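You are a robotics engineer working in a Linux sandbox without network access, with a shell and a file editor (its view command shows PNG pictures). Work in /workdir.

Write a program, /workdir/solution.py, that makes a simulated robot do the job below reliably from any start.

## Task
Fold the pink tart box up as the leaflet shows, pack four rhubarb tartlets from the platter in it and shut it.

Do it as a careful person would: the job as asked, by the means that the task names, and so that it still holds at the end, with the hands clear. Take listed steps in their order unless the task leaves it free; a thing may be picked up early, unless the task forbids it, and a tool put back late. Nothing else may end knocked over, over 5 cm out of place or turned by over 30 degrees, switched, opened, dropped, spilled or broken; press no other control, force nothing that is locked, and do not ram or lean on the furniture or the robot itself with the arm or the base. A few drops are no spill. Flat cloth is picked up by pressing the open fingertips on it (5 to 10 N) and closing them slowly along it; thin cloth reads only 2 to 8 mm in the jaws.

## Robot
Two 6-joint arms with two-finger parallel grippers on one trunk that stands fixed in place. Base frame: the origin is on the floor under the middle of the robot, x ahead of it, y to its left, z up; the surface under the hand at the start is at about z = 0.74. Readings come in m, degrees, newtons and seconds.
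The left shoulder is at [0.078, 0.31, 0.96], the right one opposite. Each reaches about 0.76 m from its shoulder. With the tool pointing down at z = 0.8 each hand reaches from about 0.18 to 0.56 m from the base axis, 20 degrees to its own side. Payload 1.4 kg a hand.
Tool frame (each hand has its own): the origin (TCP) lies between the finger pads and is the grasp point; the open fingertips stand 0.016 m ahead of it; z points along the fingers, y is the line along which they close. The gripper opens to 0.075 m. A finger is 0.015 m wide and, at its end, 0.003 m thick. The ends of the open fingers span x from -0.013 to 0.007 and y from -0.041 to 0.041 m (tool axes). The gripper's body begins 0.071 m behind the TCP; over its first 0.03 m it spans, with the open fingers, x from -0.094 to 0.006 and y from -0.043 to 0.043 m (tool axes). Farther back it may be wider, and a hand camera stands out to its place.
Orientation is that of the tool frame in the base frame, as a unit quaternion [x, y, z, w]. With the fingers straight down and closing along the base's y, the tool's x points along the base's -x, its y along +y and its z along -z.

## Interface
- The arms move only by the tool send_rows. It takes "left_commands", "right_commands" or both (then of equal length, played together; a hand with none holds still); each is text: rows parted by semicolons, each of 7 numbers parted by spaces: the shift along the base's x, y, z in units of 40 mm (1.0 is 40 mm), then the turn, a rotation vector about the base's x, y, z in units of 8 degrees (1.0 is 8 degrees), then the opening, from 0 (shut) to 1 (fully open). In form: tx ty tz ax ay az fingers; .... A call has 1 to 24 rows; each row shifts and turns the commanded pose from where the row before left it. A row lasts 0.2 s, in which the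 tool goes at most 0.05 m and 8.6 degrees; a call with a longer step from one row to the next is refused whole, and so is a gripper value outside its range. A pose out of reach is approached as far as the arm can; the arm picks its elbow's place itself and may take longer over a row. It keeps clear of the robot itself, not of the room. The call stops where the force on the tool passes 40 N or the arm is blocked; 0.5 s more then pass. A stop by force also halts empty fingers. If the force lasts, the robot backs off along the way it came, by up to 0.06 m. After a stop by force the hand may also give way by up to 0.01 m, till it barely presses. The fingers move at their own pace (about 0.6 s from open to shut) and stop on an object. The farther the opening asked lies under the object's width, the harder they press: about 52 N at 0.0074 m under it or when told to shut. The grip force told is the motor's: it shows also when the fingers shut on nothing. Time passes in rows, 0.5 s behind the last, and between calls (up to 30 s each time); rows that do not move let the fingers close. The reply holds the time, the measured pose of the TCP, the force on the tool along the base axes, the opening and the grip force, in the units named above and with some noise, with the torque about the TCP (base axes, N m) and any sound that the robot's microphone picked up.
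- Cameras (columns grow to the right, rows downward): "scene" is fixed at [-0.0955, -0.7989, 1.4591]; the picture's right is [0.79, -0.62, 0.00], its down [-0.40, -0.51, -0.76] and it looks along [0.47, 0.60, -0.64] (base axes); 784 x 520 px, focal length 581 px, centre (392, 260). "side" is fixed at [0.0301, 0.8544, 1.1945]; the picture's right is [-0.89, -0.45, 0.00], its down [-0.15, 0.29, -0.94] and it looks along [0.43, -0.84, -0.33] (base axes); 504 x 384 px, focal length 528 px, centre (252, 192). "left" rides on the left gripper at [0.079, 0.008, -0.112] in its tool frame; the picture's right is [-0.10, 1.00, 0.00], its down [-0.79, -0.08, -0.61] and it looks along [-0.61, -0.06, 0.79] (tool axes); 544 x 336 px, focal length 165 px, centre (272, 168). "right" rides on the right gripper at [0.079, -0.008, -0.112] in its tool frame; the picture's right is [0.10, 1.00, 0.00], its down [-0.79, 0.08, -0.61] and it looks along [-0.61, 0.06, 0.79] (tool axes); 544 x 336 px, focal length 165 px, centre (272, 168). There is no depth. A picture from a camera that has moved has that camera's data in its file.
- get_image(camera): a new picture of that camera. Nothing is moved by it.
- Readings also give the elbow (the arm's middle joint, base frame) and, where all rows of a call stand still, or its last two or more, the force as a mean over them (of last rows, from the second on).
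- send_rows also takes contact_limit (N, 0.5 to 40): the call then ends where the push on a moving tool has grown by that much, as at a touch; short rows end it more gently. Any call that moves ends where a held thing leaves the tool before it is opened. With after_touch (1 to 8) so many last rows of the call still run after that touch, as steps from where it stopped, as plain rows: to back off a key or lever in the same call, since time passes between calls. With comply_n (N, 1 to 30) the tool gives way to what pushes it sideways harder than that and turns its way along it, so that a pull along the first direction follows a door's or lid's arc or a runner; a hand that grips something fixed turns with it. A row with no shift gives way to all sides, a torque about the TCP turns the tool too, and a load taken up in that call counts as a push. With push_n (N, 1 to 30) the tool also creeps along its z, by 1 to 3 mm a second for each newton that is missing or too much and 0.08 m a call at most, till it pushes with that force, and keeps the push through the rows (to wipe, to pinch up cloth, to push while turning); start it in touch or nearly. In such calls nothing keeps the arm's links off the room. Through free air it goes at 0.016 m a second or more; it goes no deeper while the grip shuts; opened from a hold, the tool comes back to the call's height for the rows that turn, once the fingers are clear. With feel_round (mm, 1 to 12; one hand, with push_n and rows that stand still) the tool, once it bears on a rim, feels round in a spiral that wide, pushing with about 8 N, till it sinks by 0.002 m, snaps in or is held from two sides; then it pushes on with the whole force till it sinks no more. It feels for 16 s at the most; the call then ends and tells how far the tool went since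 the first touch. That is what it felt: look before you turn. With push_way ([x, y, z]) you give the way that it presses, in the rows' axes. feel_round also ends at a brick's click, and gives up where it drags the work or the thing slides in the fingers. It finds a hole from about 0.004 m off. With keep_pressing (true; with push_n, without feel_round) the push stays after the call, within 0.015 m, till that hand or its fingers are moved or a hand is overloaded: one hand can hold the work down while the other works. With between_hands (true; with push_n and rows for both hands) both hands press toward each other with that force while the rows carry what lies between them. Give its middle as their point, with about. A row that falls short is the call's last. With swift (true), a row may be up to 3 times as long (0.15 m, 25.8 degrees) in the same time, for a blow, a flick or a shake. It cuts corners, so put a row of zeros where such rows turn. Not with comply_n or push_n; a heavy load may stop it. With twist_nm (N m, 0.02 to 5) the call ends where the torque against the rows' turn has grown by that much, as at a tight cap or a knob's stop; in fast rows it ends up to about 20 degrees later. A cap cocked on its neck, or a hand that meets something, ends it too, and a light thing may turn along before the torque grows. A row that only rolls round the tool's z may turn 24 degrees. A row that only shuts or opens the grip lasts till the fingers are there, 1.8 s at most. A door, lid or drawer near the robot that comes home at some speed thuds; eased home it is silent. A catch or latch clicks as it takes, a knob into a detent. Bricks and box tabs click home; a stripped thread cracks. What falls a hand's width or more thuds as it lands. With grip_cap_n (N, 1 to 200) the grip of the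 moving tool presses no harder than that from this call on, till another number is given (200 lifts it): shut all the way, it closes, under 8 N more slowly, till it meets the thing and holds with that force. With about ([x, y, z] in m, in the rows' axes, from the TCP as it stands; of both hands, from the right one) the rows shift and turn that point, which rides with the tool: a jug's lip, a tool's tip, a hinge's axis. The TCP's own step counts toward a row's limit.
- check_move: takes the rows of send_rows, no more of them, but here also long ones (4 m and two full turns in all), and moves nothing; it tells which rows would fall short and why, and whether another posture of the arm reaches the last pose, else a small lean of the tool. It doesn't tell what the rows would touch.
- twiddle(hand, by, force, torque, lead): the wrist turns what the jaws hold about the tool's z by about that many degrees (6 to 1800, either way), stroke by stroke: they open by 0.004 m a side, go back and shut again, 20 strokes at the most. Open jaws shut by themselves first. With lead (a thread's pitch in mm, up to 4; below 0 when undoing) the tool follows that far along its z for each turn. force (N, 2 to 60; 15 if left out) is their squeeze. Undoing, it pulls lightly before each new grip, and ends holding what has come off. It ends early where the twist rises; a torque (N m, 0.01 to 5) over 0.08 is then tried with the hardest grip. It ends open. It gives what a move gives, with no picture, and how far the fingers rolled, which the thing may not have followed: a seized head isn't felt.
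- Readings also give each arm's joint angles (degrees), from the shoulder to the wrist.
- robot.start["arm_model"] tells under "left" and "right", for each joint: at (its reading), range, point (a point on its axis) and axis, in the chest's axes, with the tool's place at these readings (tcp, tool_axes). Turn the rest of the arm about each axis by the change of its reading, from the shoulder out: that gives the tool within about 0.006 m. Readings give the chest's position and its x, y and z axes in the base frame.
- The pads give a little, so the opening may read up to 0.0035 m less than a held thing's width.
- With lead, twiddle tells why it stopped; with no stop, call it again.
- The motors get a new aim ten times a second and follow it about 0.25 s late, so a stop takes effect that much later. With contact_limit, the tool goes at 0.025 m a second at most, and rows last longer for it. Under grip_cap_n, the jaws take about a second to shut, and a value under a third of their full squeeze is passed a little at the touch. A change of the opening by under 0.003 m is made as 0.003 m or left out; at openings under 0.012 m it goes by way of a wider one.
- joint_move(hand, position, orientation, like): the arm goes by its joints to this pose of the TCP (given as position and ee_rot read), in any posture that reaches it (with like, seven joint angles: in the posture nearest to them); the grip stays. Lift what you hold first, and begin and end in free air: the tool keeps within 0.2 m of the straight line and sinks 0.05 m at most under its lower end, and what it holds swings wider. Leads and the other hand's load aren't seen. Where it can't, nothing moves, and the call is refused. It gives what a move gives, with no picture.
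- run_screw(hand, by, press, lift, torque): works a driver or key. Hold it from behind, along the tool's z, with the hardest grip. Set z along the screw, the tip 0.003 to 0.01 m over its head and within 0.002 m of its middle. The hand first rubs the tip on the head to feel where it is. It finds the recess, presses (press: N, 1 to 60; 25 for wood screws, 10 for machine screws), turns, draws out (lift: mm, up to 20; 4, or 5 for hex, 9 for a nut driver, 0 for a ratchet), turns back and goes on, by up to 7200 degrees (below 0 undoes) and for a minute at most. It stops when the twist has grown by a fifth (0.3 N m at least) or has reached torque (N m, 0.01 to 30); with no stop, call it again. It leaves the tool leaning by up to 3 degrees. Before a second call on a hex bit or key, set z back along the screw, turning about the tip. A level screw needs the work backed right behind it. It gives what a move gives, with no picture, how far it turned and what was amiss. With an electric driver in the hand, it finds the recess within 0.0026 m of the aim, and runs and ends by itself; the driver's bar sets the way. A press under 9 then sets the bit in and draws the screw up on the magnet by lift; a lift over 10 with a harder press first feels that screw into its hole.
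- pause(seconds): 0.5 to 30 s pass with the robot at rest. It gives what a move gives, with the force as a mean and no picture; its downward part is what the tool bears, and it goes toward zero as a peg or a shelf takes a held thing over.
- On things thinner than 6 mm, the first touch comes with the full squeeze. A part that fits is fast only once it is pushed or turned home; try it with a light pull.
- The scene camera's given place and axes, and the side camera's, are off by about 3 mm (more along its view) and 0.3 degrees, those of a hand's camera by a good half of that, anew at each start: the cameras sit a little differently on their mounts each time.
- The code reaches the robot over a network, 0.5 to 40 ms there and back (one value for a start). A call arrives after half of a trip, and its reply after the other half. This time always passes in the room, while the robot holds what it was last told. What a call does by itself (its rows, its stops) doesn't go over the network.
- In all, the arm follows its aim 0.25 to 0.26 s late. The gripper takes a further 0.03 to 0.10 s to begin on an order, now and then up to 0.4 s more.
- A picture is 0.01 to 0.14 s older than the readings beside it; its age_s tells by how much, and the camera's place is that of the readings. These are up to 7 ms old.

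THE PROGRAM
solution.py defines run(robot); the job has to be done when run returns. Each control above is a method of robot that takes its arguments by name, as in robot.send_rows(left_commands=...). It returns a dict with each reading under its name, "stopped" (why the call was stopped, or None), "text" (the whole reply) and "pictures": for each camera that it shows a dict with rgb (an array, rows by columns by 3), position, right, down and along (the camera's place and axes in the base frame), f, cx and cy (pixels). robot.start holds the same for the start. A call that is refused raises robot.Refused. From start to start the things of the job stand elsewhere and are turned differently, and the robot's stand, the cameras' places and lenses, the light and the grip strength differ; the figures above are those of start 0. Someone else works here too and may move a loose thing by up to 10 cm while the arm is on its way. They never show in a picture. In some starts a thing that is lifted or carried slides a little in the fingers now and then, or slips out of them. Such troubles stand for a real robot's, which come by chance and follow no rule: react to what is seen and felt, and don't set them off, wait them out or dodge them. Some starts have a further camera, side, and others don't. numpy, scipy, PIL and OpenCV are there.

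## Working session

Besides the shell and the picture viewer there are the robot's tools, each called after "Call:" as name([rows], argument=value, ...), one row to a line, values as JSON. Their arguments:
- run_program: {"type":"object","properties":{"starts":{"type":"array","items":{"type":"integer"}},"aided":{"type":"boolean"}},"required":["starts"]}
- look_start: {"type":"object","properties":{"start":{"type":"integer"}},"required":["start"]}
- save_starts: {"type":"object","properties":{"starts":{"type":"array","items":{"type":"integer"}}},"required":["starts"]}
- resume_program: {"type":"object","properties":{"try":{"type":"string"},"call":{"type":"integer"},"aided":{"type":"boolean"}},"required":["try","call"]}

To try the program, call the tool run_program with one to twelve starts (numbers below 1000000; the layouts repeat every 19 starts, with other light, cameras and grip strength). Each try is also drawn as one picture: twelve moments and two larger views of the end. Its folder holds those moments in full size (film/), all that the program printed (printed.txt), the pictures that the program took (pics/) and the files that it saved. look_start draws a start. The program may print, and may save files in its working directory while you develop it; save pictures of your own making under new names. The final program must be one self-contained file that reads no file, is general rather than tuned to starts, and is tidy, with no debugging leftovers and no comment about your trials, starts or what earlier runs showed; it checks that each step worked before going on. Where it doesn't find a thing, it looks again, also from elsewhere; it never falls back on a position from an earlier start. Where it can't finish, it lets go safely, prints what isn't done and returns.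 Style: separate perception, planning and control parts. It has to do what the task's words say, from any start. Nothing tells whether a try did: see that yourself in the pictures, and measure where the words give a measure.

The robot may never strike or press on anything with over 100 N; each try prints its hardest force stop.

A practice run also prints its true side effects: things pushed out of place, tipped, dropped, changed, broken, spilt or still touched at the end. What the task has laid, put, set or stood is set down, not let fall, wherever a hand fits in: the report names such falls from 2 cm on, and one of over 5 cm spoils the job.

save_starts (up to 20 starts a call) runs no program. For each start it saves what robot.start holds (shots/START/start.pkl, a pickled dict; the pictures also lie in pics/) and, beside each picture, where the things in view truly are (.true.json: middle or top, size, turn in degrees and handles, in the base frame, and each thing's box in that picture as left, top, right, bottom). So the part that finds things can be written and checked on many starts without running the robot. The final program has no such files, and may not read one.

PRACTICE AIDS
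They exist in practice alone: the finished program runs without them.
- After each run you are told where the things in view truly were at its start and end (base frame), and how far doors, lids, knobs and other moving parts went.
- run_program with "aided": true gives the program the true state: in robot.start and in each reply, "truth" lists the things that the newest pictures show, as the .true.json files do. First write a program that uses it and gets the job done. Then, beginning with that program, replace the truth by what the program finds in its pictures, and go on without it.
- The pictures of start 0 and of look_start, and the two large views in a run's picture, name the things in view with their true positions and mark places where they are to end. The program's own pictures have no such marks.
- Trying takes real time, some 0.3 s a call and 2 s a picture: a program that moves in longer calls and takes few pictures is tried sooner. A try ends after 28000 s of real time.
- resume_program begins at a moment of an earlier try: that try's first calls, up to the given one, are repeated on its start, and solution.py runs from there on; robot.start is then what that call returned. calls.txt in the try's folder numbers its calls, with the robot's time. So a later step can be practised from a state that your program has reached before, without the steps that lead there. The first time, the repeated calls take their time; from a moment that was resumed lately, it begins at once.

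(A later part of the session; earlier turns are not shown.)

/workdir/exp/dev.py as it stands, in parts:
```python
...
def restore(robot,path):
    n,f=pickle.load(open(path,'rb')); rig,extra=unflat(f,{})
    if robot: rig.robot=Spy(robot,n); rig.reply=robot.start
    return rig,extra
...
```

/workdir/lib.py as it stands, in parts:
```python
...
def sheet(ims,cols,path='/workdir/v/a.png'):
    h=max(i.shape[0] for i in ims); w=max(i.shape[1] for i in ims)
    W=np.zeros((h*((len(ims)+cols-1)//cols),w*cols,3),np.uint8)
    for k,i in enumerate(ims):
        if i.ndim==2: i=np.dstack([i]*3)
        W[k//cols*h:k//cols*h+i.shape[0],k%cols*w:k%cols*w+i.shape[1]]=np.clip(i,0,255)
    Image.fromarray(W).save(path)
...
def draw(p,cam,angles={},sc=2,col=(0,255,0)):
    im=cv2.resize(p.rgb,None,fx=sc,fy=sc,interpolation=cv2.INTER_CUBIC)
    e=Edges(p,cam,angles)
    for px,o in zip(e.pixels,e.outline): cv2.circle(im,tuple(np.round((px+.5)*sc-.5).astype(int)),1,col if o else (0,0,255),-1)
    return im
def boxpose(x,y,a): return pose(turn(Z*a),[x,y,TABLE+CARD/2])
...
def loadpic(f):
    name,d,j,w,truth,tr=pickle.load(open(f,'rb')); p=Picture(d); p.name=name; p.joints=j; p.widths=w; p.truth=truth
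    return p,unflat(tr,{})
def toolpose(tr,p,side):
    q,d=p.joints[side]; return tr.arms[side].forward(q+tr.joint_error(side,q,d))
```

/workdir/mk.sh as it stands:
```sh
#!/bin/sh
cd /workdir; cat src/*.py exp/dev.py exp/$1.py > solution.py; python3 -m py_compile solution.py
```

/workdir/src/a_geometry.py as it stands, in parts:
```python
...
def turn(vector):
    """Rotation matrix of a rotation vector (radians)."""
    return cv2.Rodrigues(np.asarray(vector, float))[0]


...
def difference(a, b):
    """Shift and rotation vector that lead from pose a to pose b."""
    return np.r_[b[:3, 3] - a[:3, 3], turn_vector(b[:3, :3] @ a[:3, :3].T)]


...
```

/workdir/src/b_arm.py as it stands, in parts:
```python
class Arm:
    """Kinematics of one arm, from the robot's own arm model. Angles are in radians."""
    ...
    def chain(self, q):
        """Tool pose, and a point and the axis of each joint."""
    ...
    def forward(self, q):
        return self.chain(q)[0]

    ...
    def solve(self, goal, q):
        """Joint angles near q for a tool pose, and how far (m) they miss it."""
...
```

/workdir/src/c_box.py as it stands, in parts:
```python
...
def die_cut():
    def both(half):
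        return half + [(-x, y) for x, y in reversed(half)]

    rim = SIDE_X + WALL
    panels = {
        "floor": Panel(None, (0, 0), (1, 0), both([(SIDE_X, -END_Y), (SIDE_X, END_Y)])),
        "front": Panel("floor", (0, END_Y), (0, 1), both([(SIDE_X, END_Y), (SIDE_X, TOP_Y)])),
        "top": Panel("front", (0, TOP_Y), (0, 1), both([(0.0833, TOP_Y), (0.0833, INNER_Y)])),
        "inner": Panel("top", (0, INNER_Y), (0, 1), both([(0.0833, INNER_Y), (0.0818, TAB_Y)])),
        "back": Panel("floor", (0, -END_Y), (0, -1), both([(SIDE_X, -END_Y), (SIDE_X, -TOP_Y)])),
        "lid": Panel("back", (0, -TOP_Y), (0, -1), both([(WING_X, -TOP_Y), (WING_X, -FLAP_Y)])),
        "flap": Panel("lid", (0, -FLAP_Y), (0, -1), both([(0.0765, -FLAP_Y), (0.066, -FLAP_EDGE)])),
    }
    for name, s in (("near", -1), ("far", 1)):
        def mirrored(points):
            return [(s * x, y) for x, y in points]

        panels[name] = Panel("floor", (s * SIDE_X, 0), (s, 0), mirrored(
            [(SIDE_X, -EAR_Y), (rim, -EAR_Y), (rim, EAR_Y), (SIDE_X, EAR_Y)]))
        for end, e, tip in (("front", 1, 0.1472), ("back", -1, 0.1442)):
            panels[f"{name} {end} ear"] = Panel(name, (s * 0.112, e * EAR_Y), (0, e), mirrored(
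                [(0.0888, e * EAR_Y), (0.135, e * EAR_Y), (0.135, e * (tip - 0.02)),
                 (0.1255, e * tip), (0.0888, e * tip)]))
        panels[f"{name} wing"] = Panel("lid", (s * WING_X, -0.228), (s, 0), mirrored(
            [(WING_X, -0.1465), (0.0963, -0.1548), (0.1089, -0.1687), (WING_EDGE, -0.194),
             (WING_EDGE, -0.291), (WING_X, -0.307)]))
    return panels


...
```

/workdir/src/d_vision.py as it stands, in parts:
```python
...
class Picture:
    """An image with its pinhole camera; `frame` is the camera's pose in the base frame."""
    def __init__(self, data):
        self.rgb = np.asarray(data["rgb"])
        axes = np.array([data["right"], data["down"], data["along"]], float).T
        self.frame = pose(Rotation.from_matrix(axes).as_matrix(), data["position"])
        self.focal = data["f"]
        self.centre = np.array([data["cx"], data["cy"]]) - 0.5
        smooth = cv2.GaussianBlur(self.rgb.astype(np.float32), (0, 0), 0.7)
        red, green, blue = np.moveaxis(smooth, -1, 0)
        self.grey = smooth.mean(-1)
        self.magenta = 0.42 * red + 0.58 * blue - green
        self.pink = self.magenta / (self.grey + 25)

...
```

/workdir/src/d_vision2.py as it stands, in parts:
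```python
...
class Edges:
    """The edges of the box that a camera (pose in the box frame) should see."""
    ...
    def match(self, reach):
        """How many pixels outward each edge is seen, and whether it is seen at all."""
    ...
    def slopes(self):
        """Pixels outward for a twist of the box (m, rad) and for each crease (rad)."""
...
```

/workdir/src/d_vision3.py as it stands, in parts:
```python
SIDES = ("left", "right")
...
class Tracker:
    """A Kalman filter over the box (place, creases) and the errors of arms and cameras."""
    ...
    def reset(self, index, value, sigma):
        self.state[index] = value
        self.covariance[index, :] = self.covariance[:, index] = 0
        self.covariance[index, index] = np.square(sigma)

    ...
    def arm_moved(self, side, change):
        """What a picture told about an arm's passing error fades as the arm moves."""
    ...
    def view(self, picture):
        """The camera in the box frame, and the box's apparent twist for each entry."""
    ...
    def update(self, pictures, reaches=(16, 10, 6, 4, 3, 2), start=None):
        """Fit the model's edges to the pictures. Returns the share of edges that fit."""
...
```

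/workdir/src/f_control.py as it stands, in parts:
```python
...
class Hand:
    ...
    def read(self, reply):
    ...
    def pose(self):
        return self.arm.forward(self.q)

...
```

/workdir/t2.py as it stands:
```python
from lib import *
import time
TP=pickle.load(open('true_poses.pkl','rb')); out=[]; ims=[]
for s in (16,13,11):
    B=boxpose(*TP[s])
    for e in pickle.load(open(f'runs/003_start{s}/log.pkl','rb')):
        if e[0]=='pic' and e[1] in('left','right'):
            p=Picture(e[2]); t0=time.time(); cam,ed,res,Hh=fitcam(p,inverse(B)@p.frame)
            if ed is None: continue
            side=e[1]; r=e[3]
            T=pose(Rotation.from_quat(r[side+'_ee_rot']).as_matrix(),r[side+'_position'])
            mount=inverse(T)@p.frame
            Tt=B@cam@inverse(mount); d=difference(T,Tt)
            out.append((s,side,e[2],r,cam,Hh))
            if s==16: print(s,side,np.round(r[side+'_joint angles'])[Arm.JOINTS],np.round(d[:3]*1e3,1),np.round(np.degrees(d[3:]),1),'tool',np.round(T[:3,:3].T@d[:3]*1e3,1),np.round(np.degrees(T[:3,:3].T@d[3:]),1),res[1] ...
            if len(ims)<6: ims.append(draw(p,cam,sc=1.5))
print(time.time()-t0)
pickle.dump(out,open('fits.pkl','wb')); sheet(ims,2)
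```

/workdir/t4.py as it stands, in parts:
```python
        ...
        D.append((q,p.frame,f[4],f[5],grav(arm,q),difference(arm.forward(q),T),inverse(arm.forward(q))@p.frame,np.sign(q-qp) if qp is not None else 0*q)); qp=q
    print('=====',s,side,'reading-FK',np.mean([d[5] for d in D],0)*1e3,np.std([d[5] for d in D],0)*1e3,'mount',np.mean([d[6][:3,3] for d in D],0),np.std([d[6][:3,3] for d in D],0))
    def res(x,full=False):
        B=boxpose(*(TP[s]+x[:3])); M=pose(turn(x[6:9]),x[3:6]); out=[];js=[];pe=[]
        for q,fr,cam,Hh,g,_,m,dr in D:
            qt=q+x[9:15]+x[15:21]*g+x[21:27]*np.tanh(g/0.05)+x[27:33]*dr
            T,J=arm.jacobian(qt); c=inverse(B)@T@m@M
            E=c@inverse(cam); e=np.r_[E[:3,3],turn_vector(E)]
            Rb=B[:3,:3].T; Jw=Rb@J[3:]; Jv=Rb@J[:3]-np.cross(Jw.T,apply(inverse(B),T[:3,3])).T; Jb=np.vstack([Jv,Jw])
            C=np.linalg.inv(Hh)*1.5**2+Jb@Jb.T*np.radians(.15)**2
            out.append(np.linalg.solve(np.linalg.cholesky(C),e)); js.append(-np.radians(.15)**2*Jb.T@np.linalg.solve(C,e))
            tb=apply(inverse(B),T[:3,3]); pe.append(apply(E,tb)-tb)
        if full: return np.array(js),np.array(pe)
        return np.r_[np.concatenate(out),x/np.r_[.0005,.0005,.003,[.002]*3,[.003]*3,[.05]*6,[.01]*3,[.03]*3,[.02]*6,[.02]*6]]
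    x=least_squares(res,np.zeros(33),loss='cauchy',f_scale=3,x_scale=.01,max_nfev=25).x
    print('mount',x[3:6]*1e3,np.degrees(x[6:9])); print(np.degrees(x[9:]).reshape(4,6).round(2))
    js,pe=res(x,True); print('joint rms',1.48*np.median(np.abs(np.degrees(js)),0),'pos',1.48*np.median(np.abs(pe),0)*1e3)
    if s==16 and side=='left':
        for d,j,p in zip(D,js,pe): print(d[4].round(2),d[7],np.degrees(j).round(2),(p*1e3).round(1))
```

```bash
cd /workdir; cat runs/005*/joints.txt; head -3 runs/005*/calls.txt; tail -2 runs/005*/calls.txt
```

```text
[0] 1 [ 0.46 -1.32 -0.84  1.52  0.64  0.23]
[0 0 0] 5 [ 0.41 -1.29 -0.78  1.53  0.62  0.23]
[0 0 0] 10 [ 0.4  -1.28 -0.76  1.51  0.62  0.23]
[0.4 0.4] 2 [ 0.48 -1.1  -0.58  1.54  0.63  0.33]
[0.8 0.8] 2 [ 0.71 -0.87 -0.45  1.6   0.72  0.33]
[1.2 1.2] 2 [0.89 0.03 0.54 1.71 0.83 0.73]
[1.6 1.6] 2 [1.35 0.24 0.54 1.7  0.84 0.93]
[2. 2.] 2 [1.6  0.29 0.58 1.69 0.92 1.43]
[2.4 2.4] 2 [1.98 1.05 1.48 1.85 1.43 1.63]
[2.8 2.8] 2 [2.42 1.65 2.01 1.92 1.81 1.94]
[3.2 3.2] 2 [2.77 1.72 2.06 2.   2.03 2.53]
[3.6 3.6] 2 [3.37 2.09 2.26 2.21 2.73 2.83]
[4. 4.] 2 [3.68 2.31 2.34 2.51 3.23 3.53]
[4.4 4.4] 2 [3.9  2.98 3.33 3.25 3.32 3.53]
[4.4 4.4 4.4] 5 [4.04 2.98 3.34 3.24 3.35 3.83]
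[4.4 4.4 4.4] 10 [4.08 2.98 3.35 3.22 3.43 3.83]
[4. 4.] 2 [4.01 3.01 3.4  3.25 3.32 3.83]
[3.6 3.6] 2 [3.76 2.98 3.37 3.1  3.34 3.83]
[3.2 3.2] 2 [3.72 2.98 3.38 3.1  3.26 3.72]
[2.8 2.8] 2 [3.3  2.94 3.31 3.03 3.22 3.63]
[2.4 2.4] 2 [2.89 2.94 3.26 2.87 3.13 3.43]
[2. 2.] 2 [2.39 2.91 3.17 2.89 2.72 2.83]
[1.6 1.6] 2 [1.96 2.88 2.76 2.82 2.34 2.63]
[1.2 1.2] 2 [1.68 2.85 2.56 2.77 2.13 2.13]
[0.8 0.8] 2 [1.27 2.7  1.68 2.09 1.73 1.83]
[0.4 0.4] 2 [0.76 2.41 1.45 1.81 1.24 1.43]
[0. 0.] 2 [0.38 2.07 1.28 1.71 0.83 0.93]
[-0.4 -0.4] 2 [0.07 1.61 0.63 0.93 0.64 0.33]
[2.8 2.8] 2 [2.74 1.8  2.13 1.74 1.85 1.93]
[2.8 2.8] 2 [2.76 1.8  2.15 1.82 1.94 2.03]
[-0.4 -0.4] 2 [-0.21  1.61  0.83  1.13  0.52  0.53]
[-0.4 -0.4] 2 [-0.23  1.54  0.75  0.99  0.33  0.43]
[5.37 5.68 6.  ] 20 [5.63 4.49 4.86 4.81 4.95 5.22]
[6 6 6] 3 [5.65 4.52 4.93 4.92 5.14 5.33]
[4. 2. 0.] 4 [0.49 1.72 0.97 1.78 1.53 1.23]
[0 0 0] 3 [0.47 1.62 0.75 1.2  1.13 1.03]
[2. 4. 6.] 4 [5.89 4.35 4.5  4.23 4.63 4.73]
[6 6 6] 3 [5.88 4.44 4.85 4.79 5.03 5.23]
[0.63 0.32 0.  ] 20 [0.5  1.79 0.76 1.21 1.12 1.03]
[0 0 0] 3 [0.49 1.74 0.72 1.12 1.03 0.93]
[1.44 2.28 2.  ] 10 [2.1  1.88 1.78 1.7  1.92 1.83]
[2.44 3.28 3.  ] 10 [3.17 2.74 3.13 2.81 3.03 3.03]
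[1.94 2.78 2.5 ] 10 [2.59 2.69 2.57 2.71 2.82 2.93]
[2.14 2.98 2.7 ] 10 [2.79 2.7  2.98 2.89 2.82 2.93]
1 2.3 s send_rows
2 3.2 s send_rows
3 4.2 s send_rows
80 104.6 s send_rows
81 107.2 s send_rows
```

```bash
cd /workdir; cat > t7.py <<'E'
from lib import *
rig,_=restore(None,'runs/004_start16/held.ck'); R=rig.hands['right']; print(np.degrees(R.aim-R.motors),R.lead,difference(R.arm.forward(R.motors),R.arm.forward(R.aim)))
p,tr=loadpic('runs/004_start16/p0045_left.pk')
for s in SIDES:
    T,P,A=tr.arms[s].chain(p.joints[s][0]); print(T,P)
p,tr=loadpic('runs/004_start16/p0059_left.pk'); sheet([draw(p,tr.view(p)[0],tr.angles,1.7),np.array(Image.open(sorted(glob.glob('runs/004_start16/film/*'))[-1]).convert('RGB'))],2)
E
python3 t7.py
```

```text
[  7.2162   1.281   -1.8313   1.0629  -0.7229 -40.454 ] [-1. -1.  1.  1. -1. -1.] [-0.007   0.0039  0.0021  0.0264 -0.0083  0.8314]
[[ 0.0781  0.9967  0.0232  0.3563]
 [ 0.6616 -0.0344 -0.7491  0.0142]
 [-0.7458  0.0739 -0.6621  0.9631]
 [ 0.      0.      0.      1.    ]] [[0.06   0.3    0.9191]
 [0.0767 0.2889 0.96  ]
 [0.1093 0.2675 1.2211]
 [0.3152 0.1319 1.168 ]
 [0.3766 0.0914 1.1276]
 [0.3498 0.0832 1.0826]]
[[-0.0599 -0.9972 -0.0452  0.3638]
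 [-0.9982  0.06   -0.001  -0.1101]
 [ 0.0037  0.045  -0.999   0.8318]
 [ 0.      0.      0.      1.    ]] [[ 0.06   -0.3     0.9191]
 [ 0.076  -0.288   0.96  ]
 [ 0.1935 -0.2005  1.1797]
 [ 0.3763 -0.0644  1.0717]
 [ 0.4057 -0.0424  0.9963]
 [ 0.3724 -0.0661  0.9624]]
```

View /workdir/v/a.png

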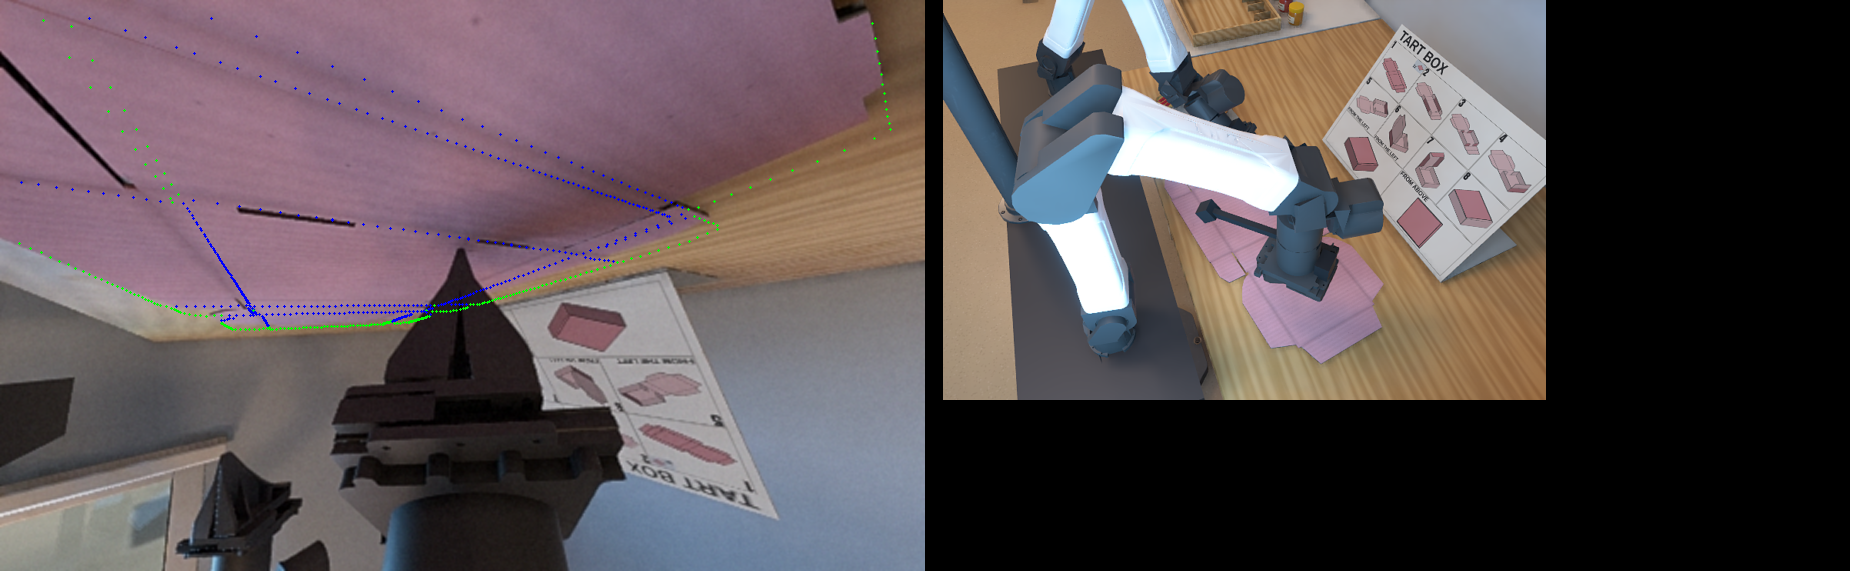

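```bash
cd /workdir
cat > t8.py <<'E'
from lib import *
TP=pickle.load(open('true_poses.pkl','rb'))
def pics003(s):
    out=[]; qp={}; dr={}
    for e in pickle.load(open(f'runs/003_start{s}/log.pkl','rb')):
        r=e[4] if e[0]=='move' else e[3]
        for k in SIDES:
            q=np.radians(r[k+'_joint angles'])[Arm.JOINTS]; c=q-qp.get(k,q); c[np.abs(c)<np.radians(.12)]=0
            dr[k]=np.clip(dr.get(k,0)+c/np.radians(.2),-1,1); qp[k]=q
        if e[0]=='pic':
            p=Picture(e[2]); p.name=e[1]; p.joints={k:(qp[k],dr[k]) for k in SIDES}; p.widths={k:.075 for k in SIDES}; out.append(p)
    return out
if __name__=='__main__':
    s=16; st=pickle.load(open(f'shots/{s}/start.pkl','rb'))
    tr=Tracker({k:Arm(st['arm_model'][k],pose(None,[0,0,.96])) for k in SIDES})
    tr.reset(tr.at['place'],TP[s],[.001,.001,.003])
    tr.state[tr.at['left','zero']]=np.radians([-.4,.4,.4,5.3,-.1,2]); tr.state[tr.at['right','zero']]=np.radians([.5,-1.2,1.4,-3.2,1,.5])
    for p in pics003(s):
        a=toolpose(tr,p,p.name) if p.name in SIDES else None
        if a is not None: tr.arm_moved(p.name,np.ones(6))
        f=tr.update([p])
        if a is not None: print(p.name,round(f,2),(difference(a,toolpose(tr,p,p.name))[:3]*1e3).round(1),end='; ')
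    for k in tr.at: print(k,np.degrees(tr[k]) if k[1]!='mount' else tr[k]*1e3)
    pickle.dump((tr.state,tr.covariance),open('cal16.pkl','wb'))
E
python3 t8.py
```

```text
right 0.66 [-2.6 -1.   3.7]; right 0.9 [-2.1 -3.5 -4.6]; right 0.41 [0.9 1.8 0.3]; right 0.82 [-1.8  1.4  0.6]; right 0.66 [-0.5  0.7 -0.5]; right 0.73 [2.2 1.1 1.3]; right 0.82 [-0.3 -0.2  0.3]; right 0.73 [-1.  -0.7 -0.3]; right 0.77 [ 0.2  0.9 -0.3]; right 0.39 [ 0.5  0.7 -0.3]; right 0.75 [-0.9 -0.7 -0.1]; right 0.79 [ 0.4 -0.5 -0.2]; right 0.72 [ 0.4 -0.1 -0.2]; right 0.74 [1.3 0.5 1.6]; right 0.84 [-1.6  0.6 -1.6]; right 0.79 [ 0.5 -1.1  0.2]; right 0.76 [ 0.1  0.8 -0.3]; right 0.62 [-0.2 -0.  -0.7]; right 0.63 [ 1.3 -0.5  1. ]; right 0.92 [-0.5  0.2 -0.4]; right 0.76 [-0.3  0.5  0.3]; right 0.77 [ 0.6 -0.1  0.5]; left 0.48 [17.5 -1.9 12.4]; left 0.42 [ 0.6  1.9 -4.1]; left 0.74 [-1.4 -3.9 -0.6]; left 0.44 [-0.1 -0.3  2.6]; left 0.45 [-0.6  7.7 -2.4]; left 0.57 [ 0.6 -2.1  2.4]; left 0.54 [ 2.5 -0.8 -3.1]; left 0.52 [2.6 2.3 1.4]; left 0.72 [-2.1  0.   2. ]; left 0.53 [-0.3 -2.6  0.6]; left 0.6 [-1.5  0.7 -2.2]; left 0.65 [ 2.7  2.6 -0.4]; left 0.49 [ 0.3 -2.8  1.8]; left 0.33 [-0.3 -1.5 -1.5]; left 0.32 [1.1 3.3 1.2]; left 0.39 [-2.9  0.1 -1.7]; left 0.49 [ 1.7 -0.7  0.6]; left 0.77 [-0.9 -0.9 -0.7]; left 0.76 [-1.1 -0.1  0.8]; left 0.53 [1.8 1.1 0. ]; left 0.45 [-1.6  1.9 -1.4]; left 0.34 [-0.9 -2.9 -0.7]; place [20.817  -2.4575 11.4204]
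rest [-0.0036 -0.1228  0.0772]
creases [ 0.      0.0158  0.0041  0.0027  0.0497  0.0143 -0.0217  0.0029  0.0121  0.0022 -0.0023 -0.0553 -0.0061  0.0073  0.0435]
('left', 'zero') [-2.1676  3.378  -3.5212  6.3806  0.3186  1.0159]
('left', 'play') [-0.207  -0.0482  0.1273 -0.0958 -0.1241 -0.0423]
('left', 'sag') [ 0.     -0.0779  0.0023  0.7842 -0.3139  0.    ]
('left', 'passing') [ 0.0889  0.0647  0.0424 -0.0057 -0.1082 -0.1245]
('left', 'mount') [-0.5069 -0.9249  0.5556  3.5222  2.8396  2.572 ]
('right', 'zero') [ 1.2124 -2.8383  2.1023 -3.4246  0.8688  0.2565]
('right', 'play') [-0.1134 -0.0199 -0.025  -0.0649 -0.0619 -0.0106]
('right', 'sag') [ 0.      0.1406  0.0197  0.3468  0.6545 -0.    ]
('right', 'passing') [ 0.049  -0.0377 -0.0086  0.0158  0.008   0.0848]
('right', 'mount') [-0.9422  0.0815 -1.0332 -0.4373 -0.9023 -0.0947]
('scene', 'mount') [  3.7147  -0.7925  10.5028  -7.2525  -3.7915 -21.1986]
('side', 'mount') [10.5729 -1.5153 -0.1195 -0.8051 -9.9811 -9.3972]
```

```bash
cd /workdir; cat > t9.py <<'E'
from lib import *
F=pickle.load(open('fits.pkl','rb'))
ims=[]
for k in (22,23,25,26):
    s,side,pic,r,cam,Hh=F[k]; p=Picture(pic); ims.append(draw(p,cam,sc=1.8))
sheet(ims,2)
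# per camera: focal, centre, distortion with per-picture twist eliminated
for s in (16,13,11):
  for side in SIDES:
    N=np.zeros((4,4)); b=np.zeros(4)
    for f in F:
        if f[0]!=s or f[1]!=side: continue
        p=Picture(f[2]); e=Edges(p,f[4],{}); d,ok=e.match(3); ok&=np.abs(d)<1.5
        if ok.sum()<100: continue
        u=e.pixels-p.centre; rr=(u*e.across).sum(1)
        K=np.c_[rr,e.across,rr*(u**2).sum(1)/p.focal**2][ok]; J=e.slopes()[0][ok]; d=d[ok]
        K=K-J@np.linalg.lstsq(J,K,rcond=None)[0]; N+=K.T@K; b+=K.T@d
    print(s,side,np.linalg.solve(N,b),0.4*np.sqrt(np.diag(np.linalg.inv(N))))
E
python3 t9.py
```

```text
16 left [ 0.0036  0.5519  0.3294 -0.0006] [0.0017 0.118  0.1854 0.0005]
16 right [ 0.0052  0.773   0.7392 -0.0008] [0.0012 0.1077 0.1862 0.0004]
13 left [0.0049 0.2681 0.0953 0.0002] [0.0015 0.1115 0.2043 0.0004]
13 right [-0.0081  0.8073 -1.0058 -0.0005] [0.0016 0.1248 0.2026 0.0005]
11 left [-0.0014  0.2645 -0.0158 -0.0009] [0.0018 0.1604 0.2518 0.0006]
11 right [-0.0056  0.5666 -0.106   0.0002] [0.0017 0.1094 0.1948 0.0004]
```

View /workdir/v/a.png

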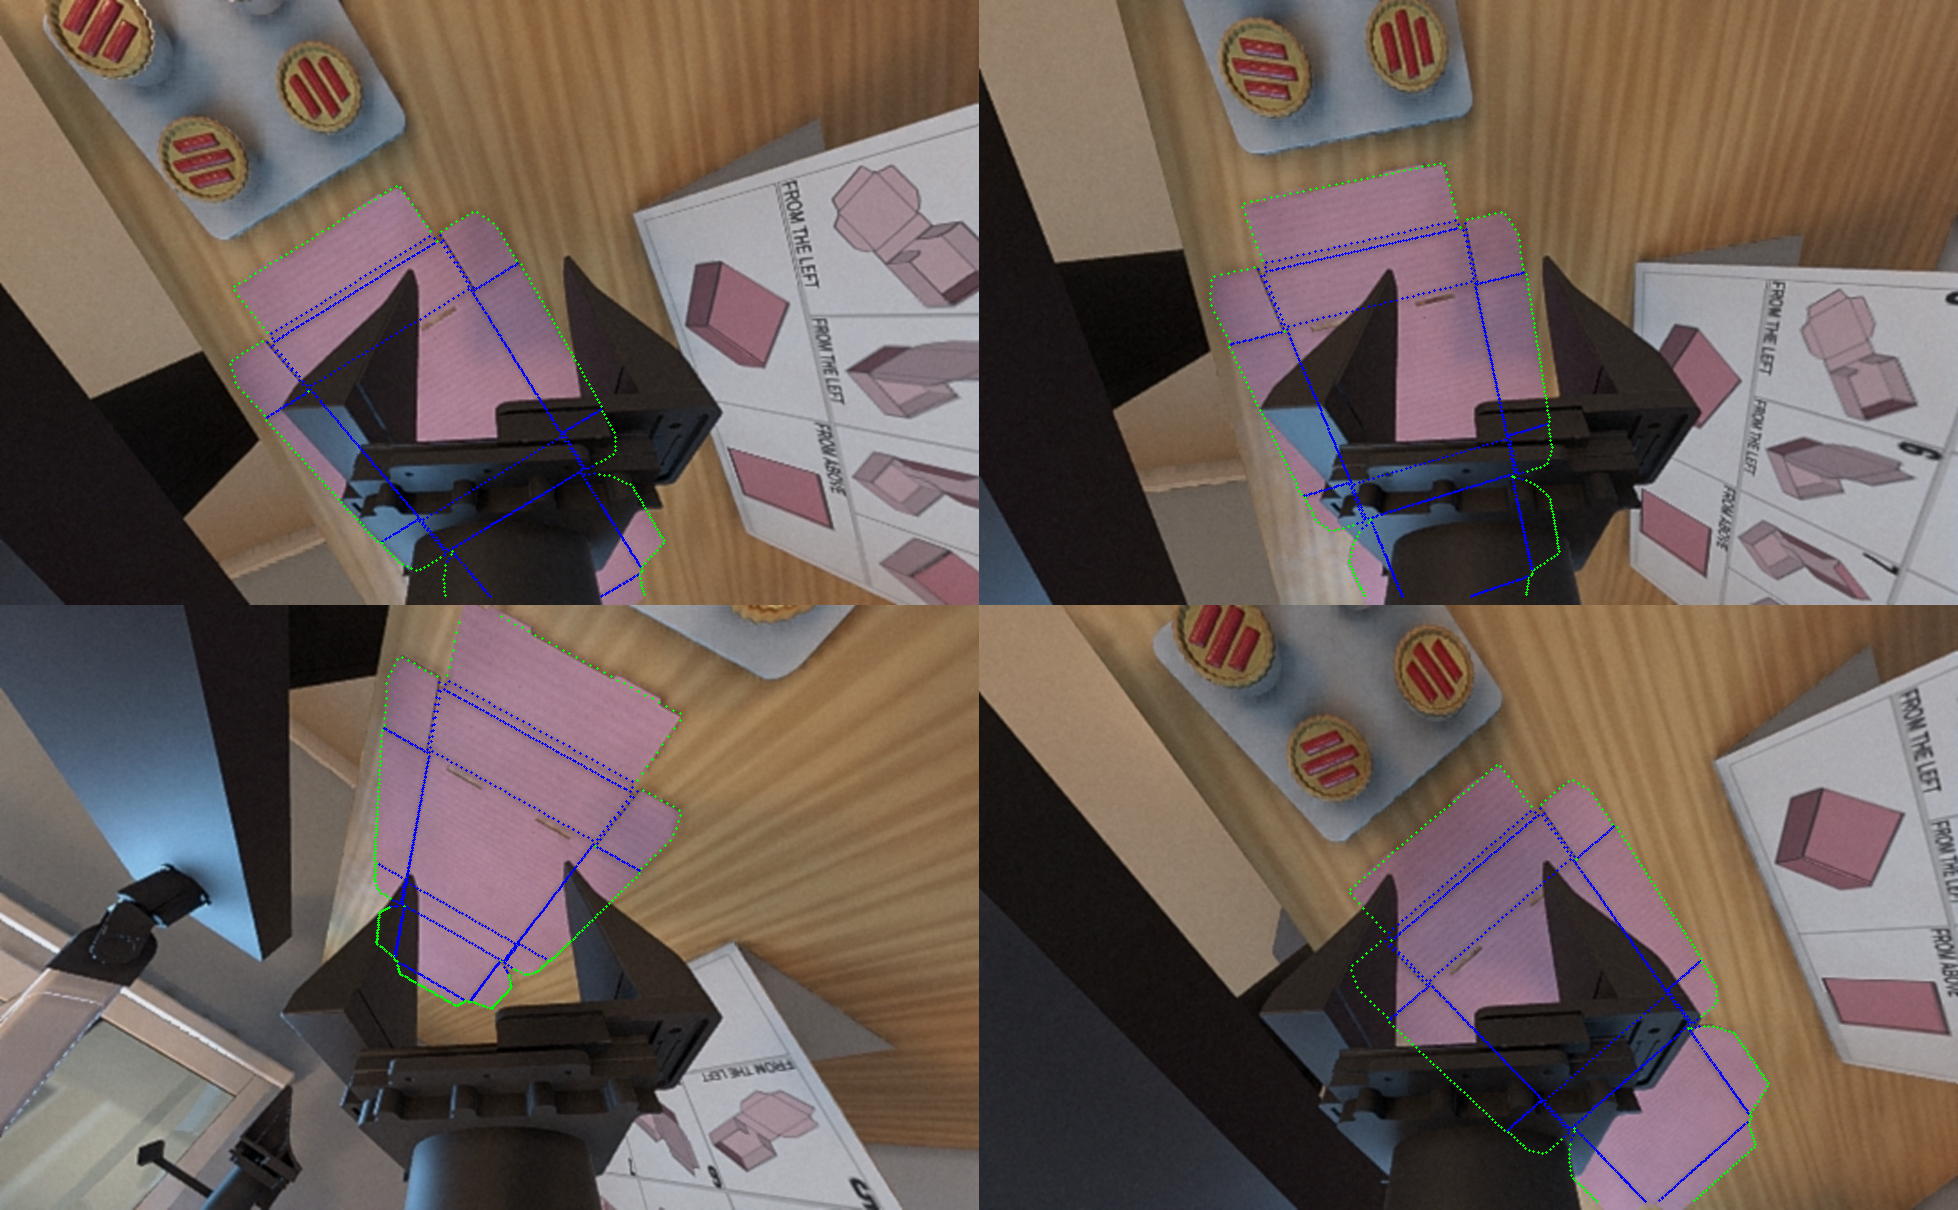

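```bash
cd /workdir; sed -i 's/np.array(\[data\["cx"\], data\["cy"\]\]) - 0.5/np.array([data["cx"], data["cy"]], float)/' src/d_vision.py; sed -i 's/("back", -1, 0.1442)/("back", -1, 0.1447)/' src/c_box.py; python3 t2.py >/dev/null; python3 - <<'E'
s=open('/workdir/t4.py').read()
s=s.replace("B=boxpose(*(TP[s]+x[:3]));","B=boxpose(*(TP[s]+x[:3]))@pose(turn([x[34],x[35],0]),[0,0,x[33]]);")
s=s.replace("np.r_[.0005,.0005,.003,","np.r_[.02,.02,.02,").replace("[.02]*6,[.02]*6]]","[.0001]*6,[.02]*6,.02,.02,.02]]").replace("np.zeros(33)","np.zeros(36)")
s=s.replace("print(np.degrees(x[9:]).reshape(4,6).round(2))","print(np.degrees(x[9:33]).reshape(4,6)[[0,1,3]].round(2)); print('box shift',x[[0,1,33]]*1e3,np.degrees(x[[34,35,2]]))")
s=s.replace("if s==16 and side=='left':","if 0:").replace("print('=====',s,side,'reading","print('=====',s,side) or ('reading")
open('/workdir/t4.py','w').write(s)
E
python3 t4.py
```

```text
===== 16 right
mount [-0.1215 -1.4241  0.9806] [-0.096  -0.0101 -0.002 ]
[[ 0.38 -0.07  0.27 -3.26  0.8   0.37]
 [ 0.    0.05  0.06  0.57  1.13 -0.  ]
 [-0.18 -0.05 -0.05 -0.09 -0.08  0.06]]
box shift [ 7.2776  0.059  -7.8247] [-0.1433  0.8239  0.0423]
joint rms [0.1019 0.0542 0.0463 0.0567 0.0583 0.0862] pos [1.7935 1.2897 1.1896]
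===== 16 left
mount [ 0.9031 -0.1352 -1.1732] [-0.13    0.0906  0.0405]
[[-0.38  0.28 -0.23  5.79 -0.61  2.25]
 [ 0.    0.05  0.05  0.4   0.37  0.  ]
 [-0.12 -0.12 -0.   -0.13 -0.08 -0.04]]
box shift [-25.525   -1.2063  -0.1315] [-0.074   0.7802  0.3932]
joint rms [0.0804 0.064  0.0275 0.0457 0.0726 0.0495] pos [1.1922 0.6442 1.0392]
===== 13 right
mount [-0.286  -0.4887 -1.0252] [-0.0721  0.0311  0.0187]
[[-0.5  -1.39  1.28  1.07 -1.65 -2.75]
 [-0.    0.09 -0.02  0.72  1.08 -0.  ]
 [-0.17 -0.13 -0.08 -0.1  -0.11 -0.  ]]
box shift [-11.1521   1.4176  -1.0848] [-0.2063  0.6793 -0.0961]
joint rms [0.0816 0.046  0.0315 0.0391 0.0511 0.0588] pos [1.229  1.3555 1.2553]
===== 13 left
mount [0.9675 0.6309 1.2795] [0.047  0.0962 0.0502]
[[ 0.13 -0.32 -0.25  1.    0.45  0.96]
 [ 0.    0.06  0.06  0.36  0.37  0.  ]
 [-0.16 -0.09 -0.   -0.09 -0.09 -0.07]]
box shift [-5.9069  1.0173  0.7489] [-0.7159  0.5241  0.1219]
joint rms [0.031  0.0431 0.0347 0.0422 0.0372 0.0542] pos [1.296  0.5423 0.5786]
===== 11 right
mount [0.0675 0.0246 1.3522] [-0.1024 -0.1089 -0.0887]
[[-0.29 -0.31  0.88  1.94 -0.84 -0.65]
 [-0.    0.07  0.03  0.58  0.79  0.  ]
 [-0.21 -0.16 -0.08 -0.11 -0.09 -0.  ]]
box shift [-17.2389   1.3502  -3.204 ] [-0.5675  1.0902 -0.1395]
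joint rms [0.0689 0.0481 0.0477 0.037  0.057  0.0613] pos [1.254  1.8027 0.7125]
===== 11 left
mount [-0.0616  1.5135 -0.9307] [-0.163   0.1044  0.068 ]
[[-0.12  0.47  0.13  1.52 -0.26  2.99]
 [ 0.    0.04  0.02  0.56  0.46 -0.  ]
 [-0.17 -0.15 -0.08 -0.11 -0.11 -0.05]]
box shift [-10.576   -1.1081  -4.2885] [-0.7275  1.0546  0.2513]
joint rms [0.0475 0.0411 0.0297 0.0483 0.0478 0.0388] pos [1.391  0.8688 1.1172]
```

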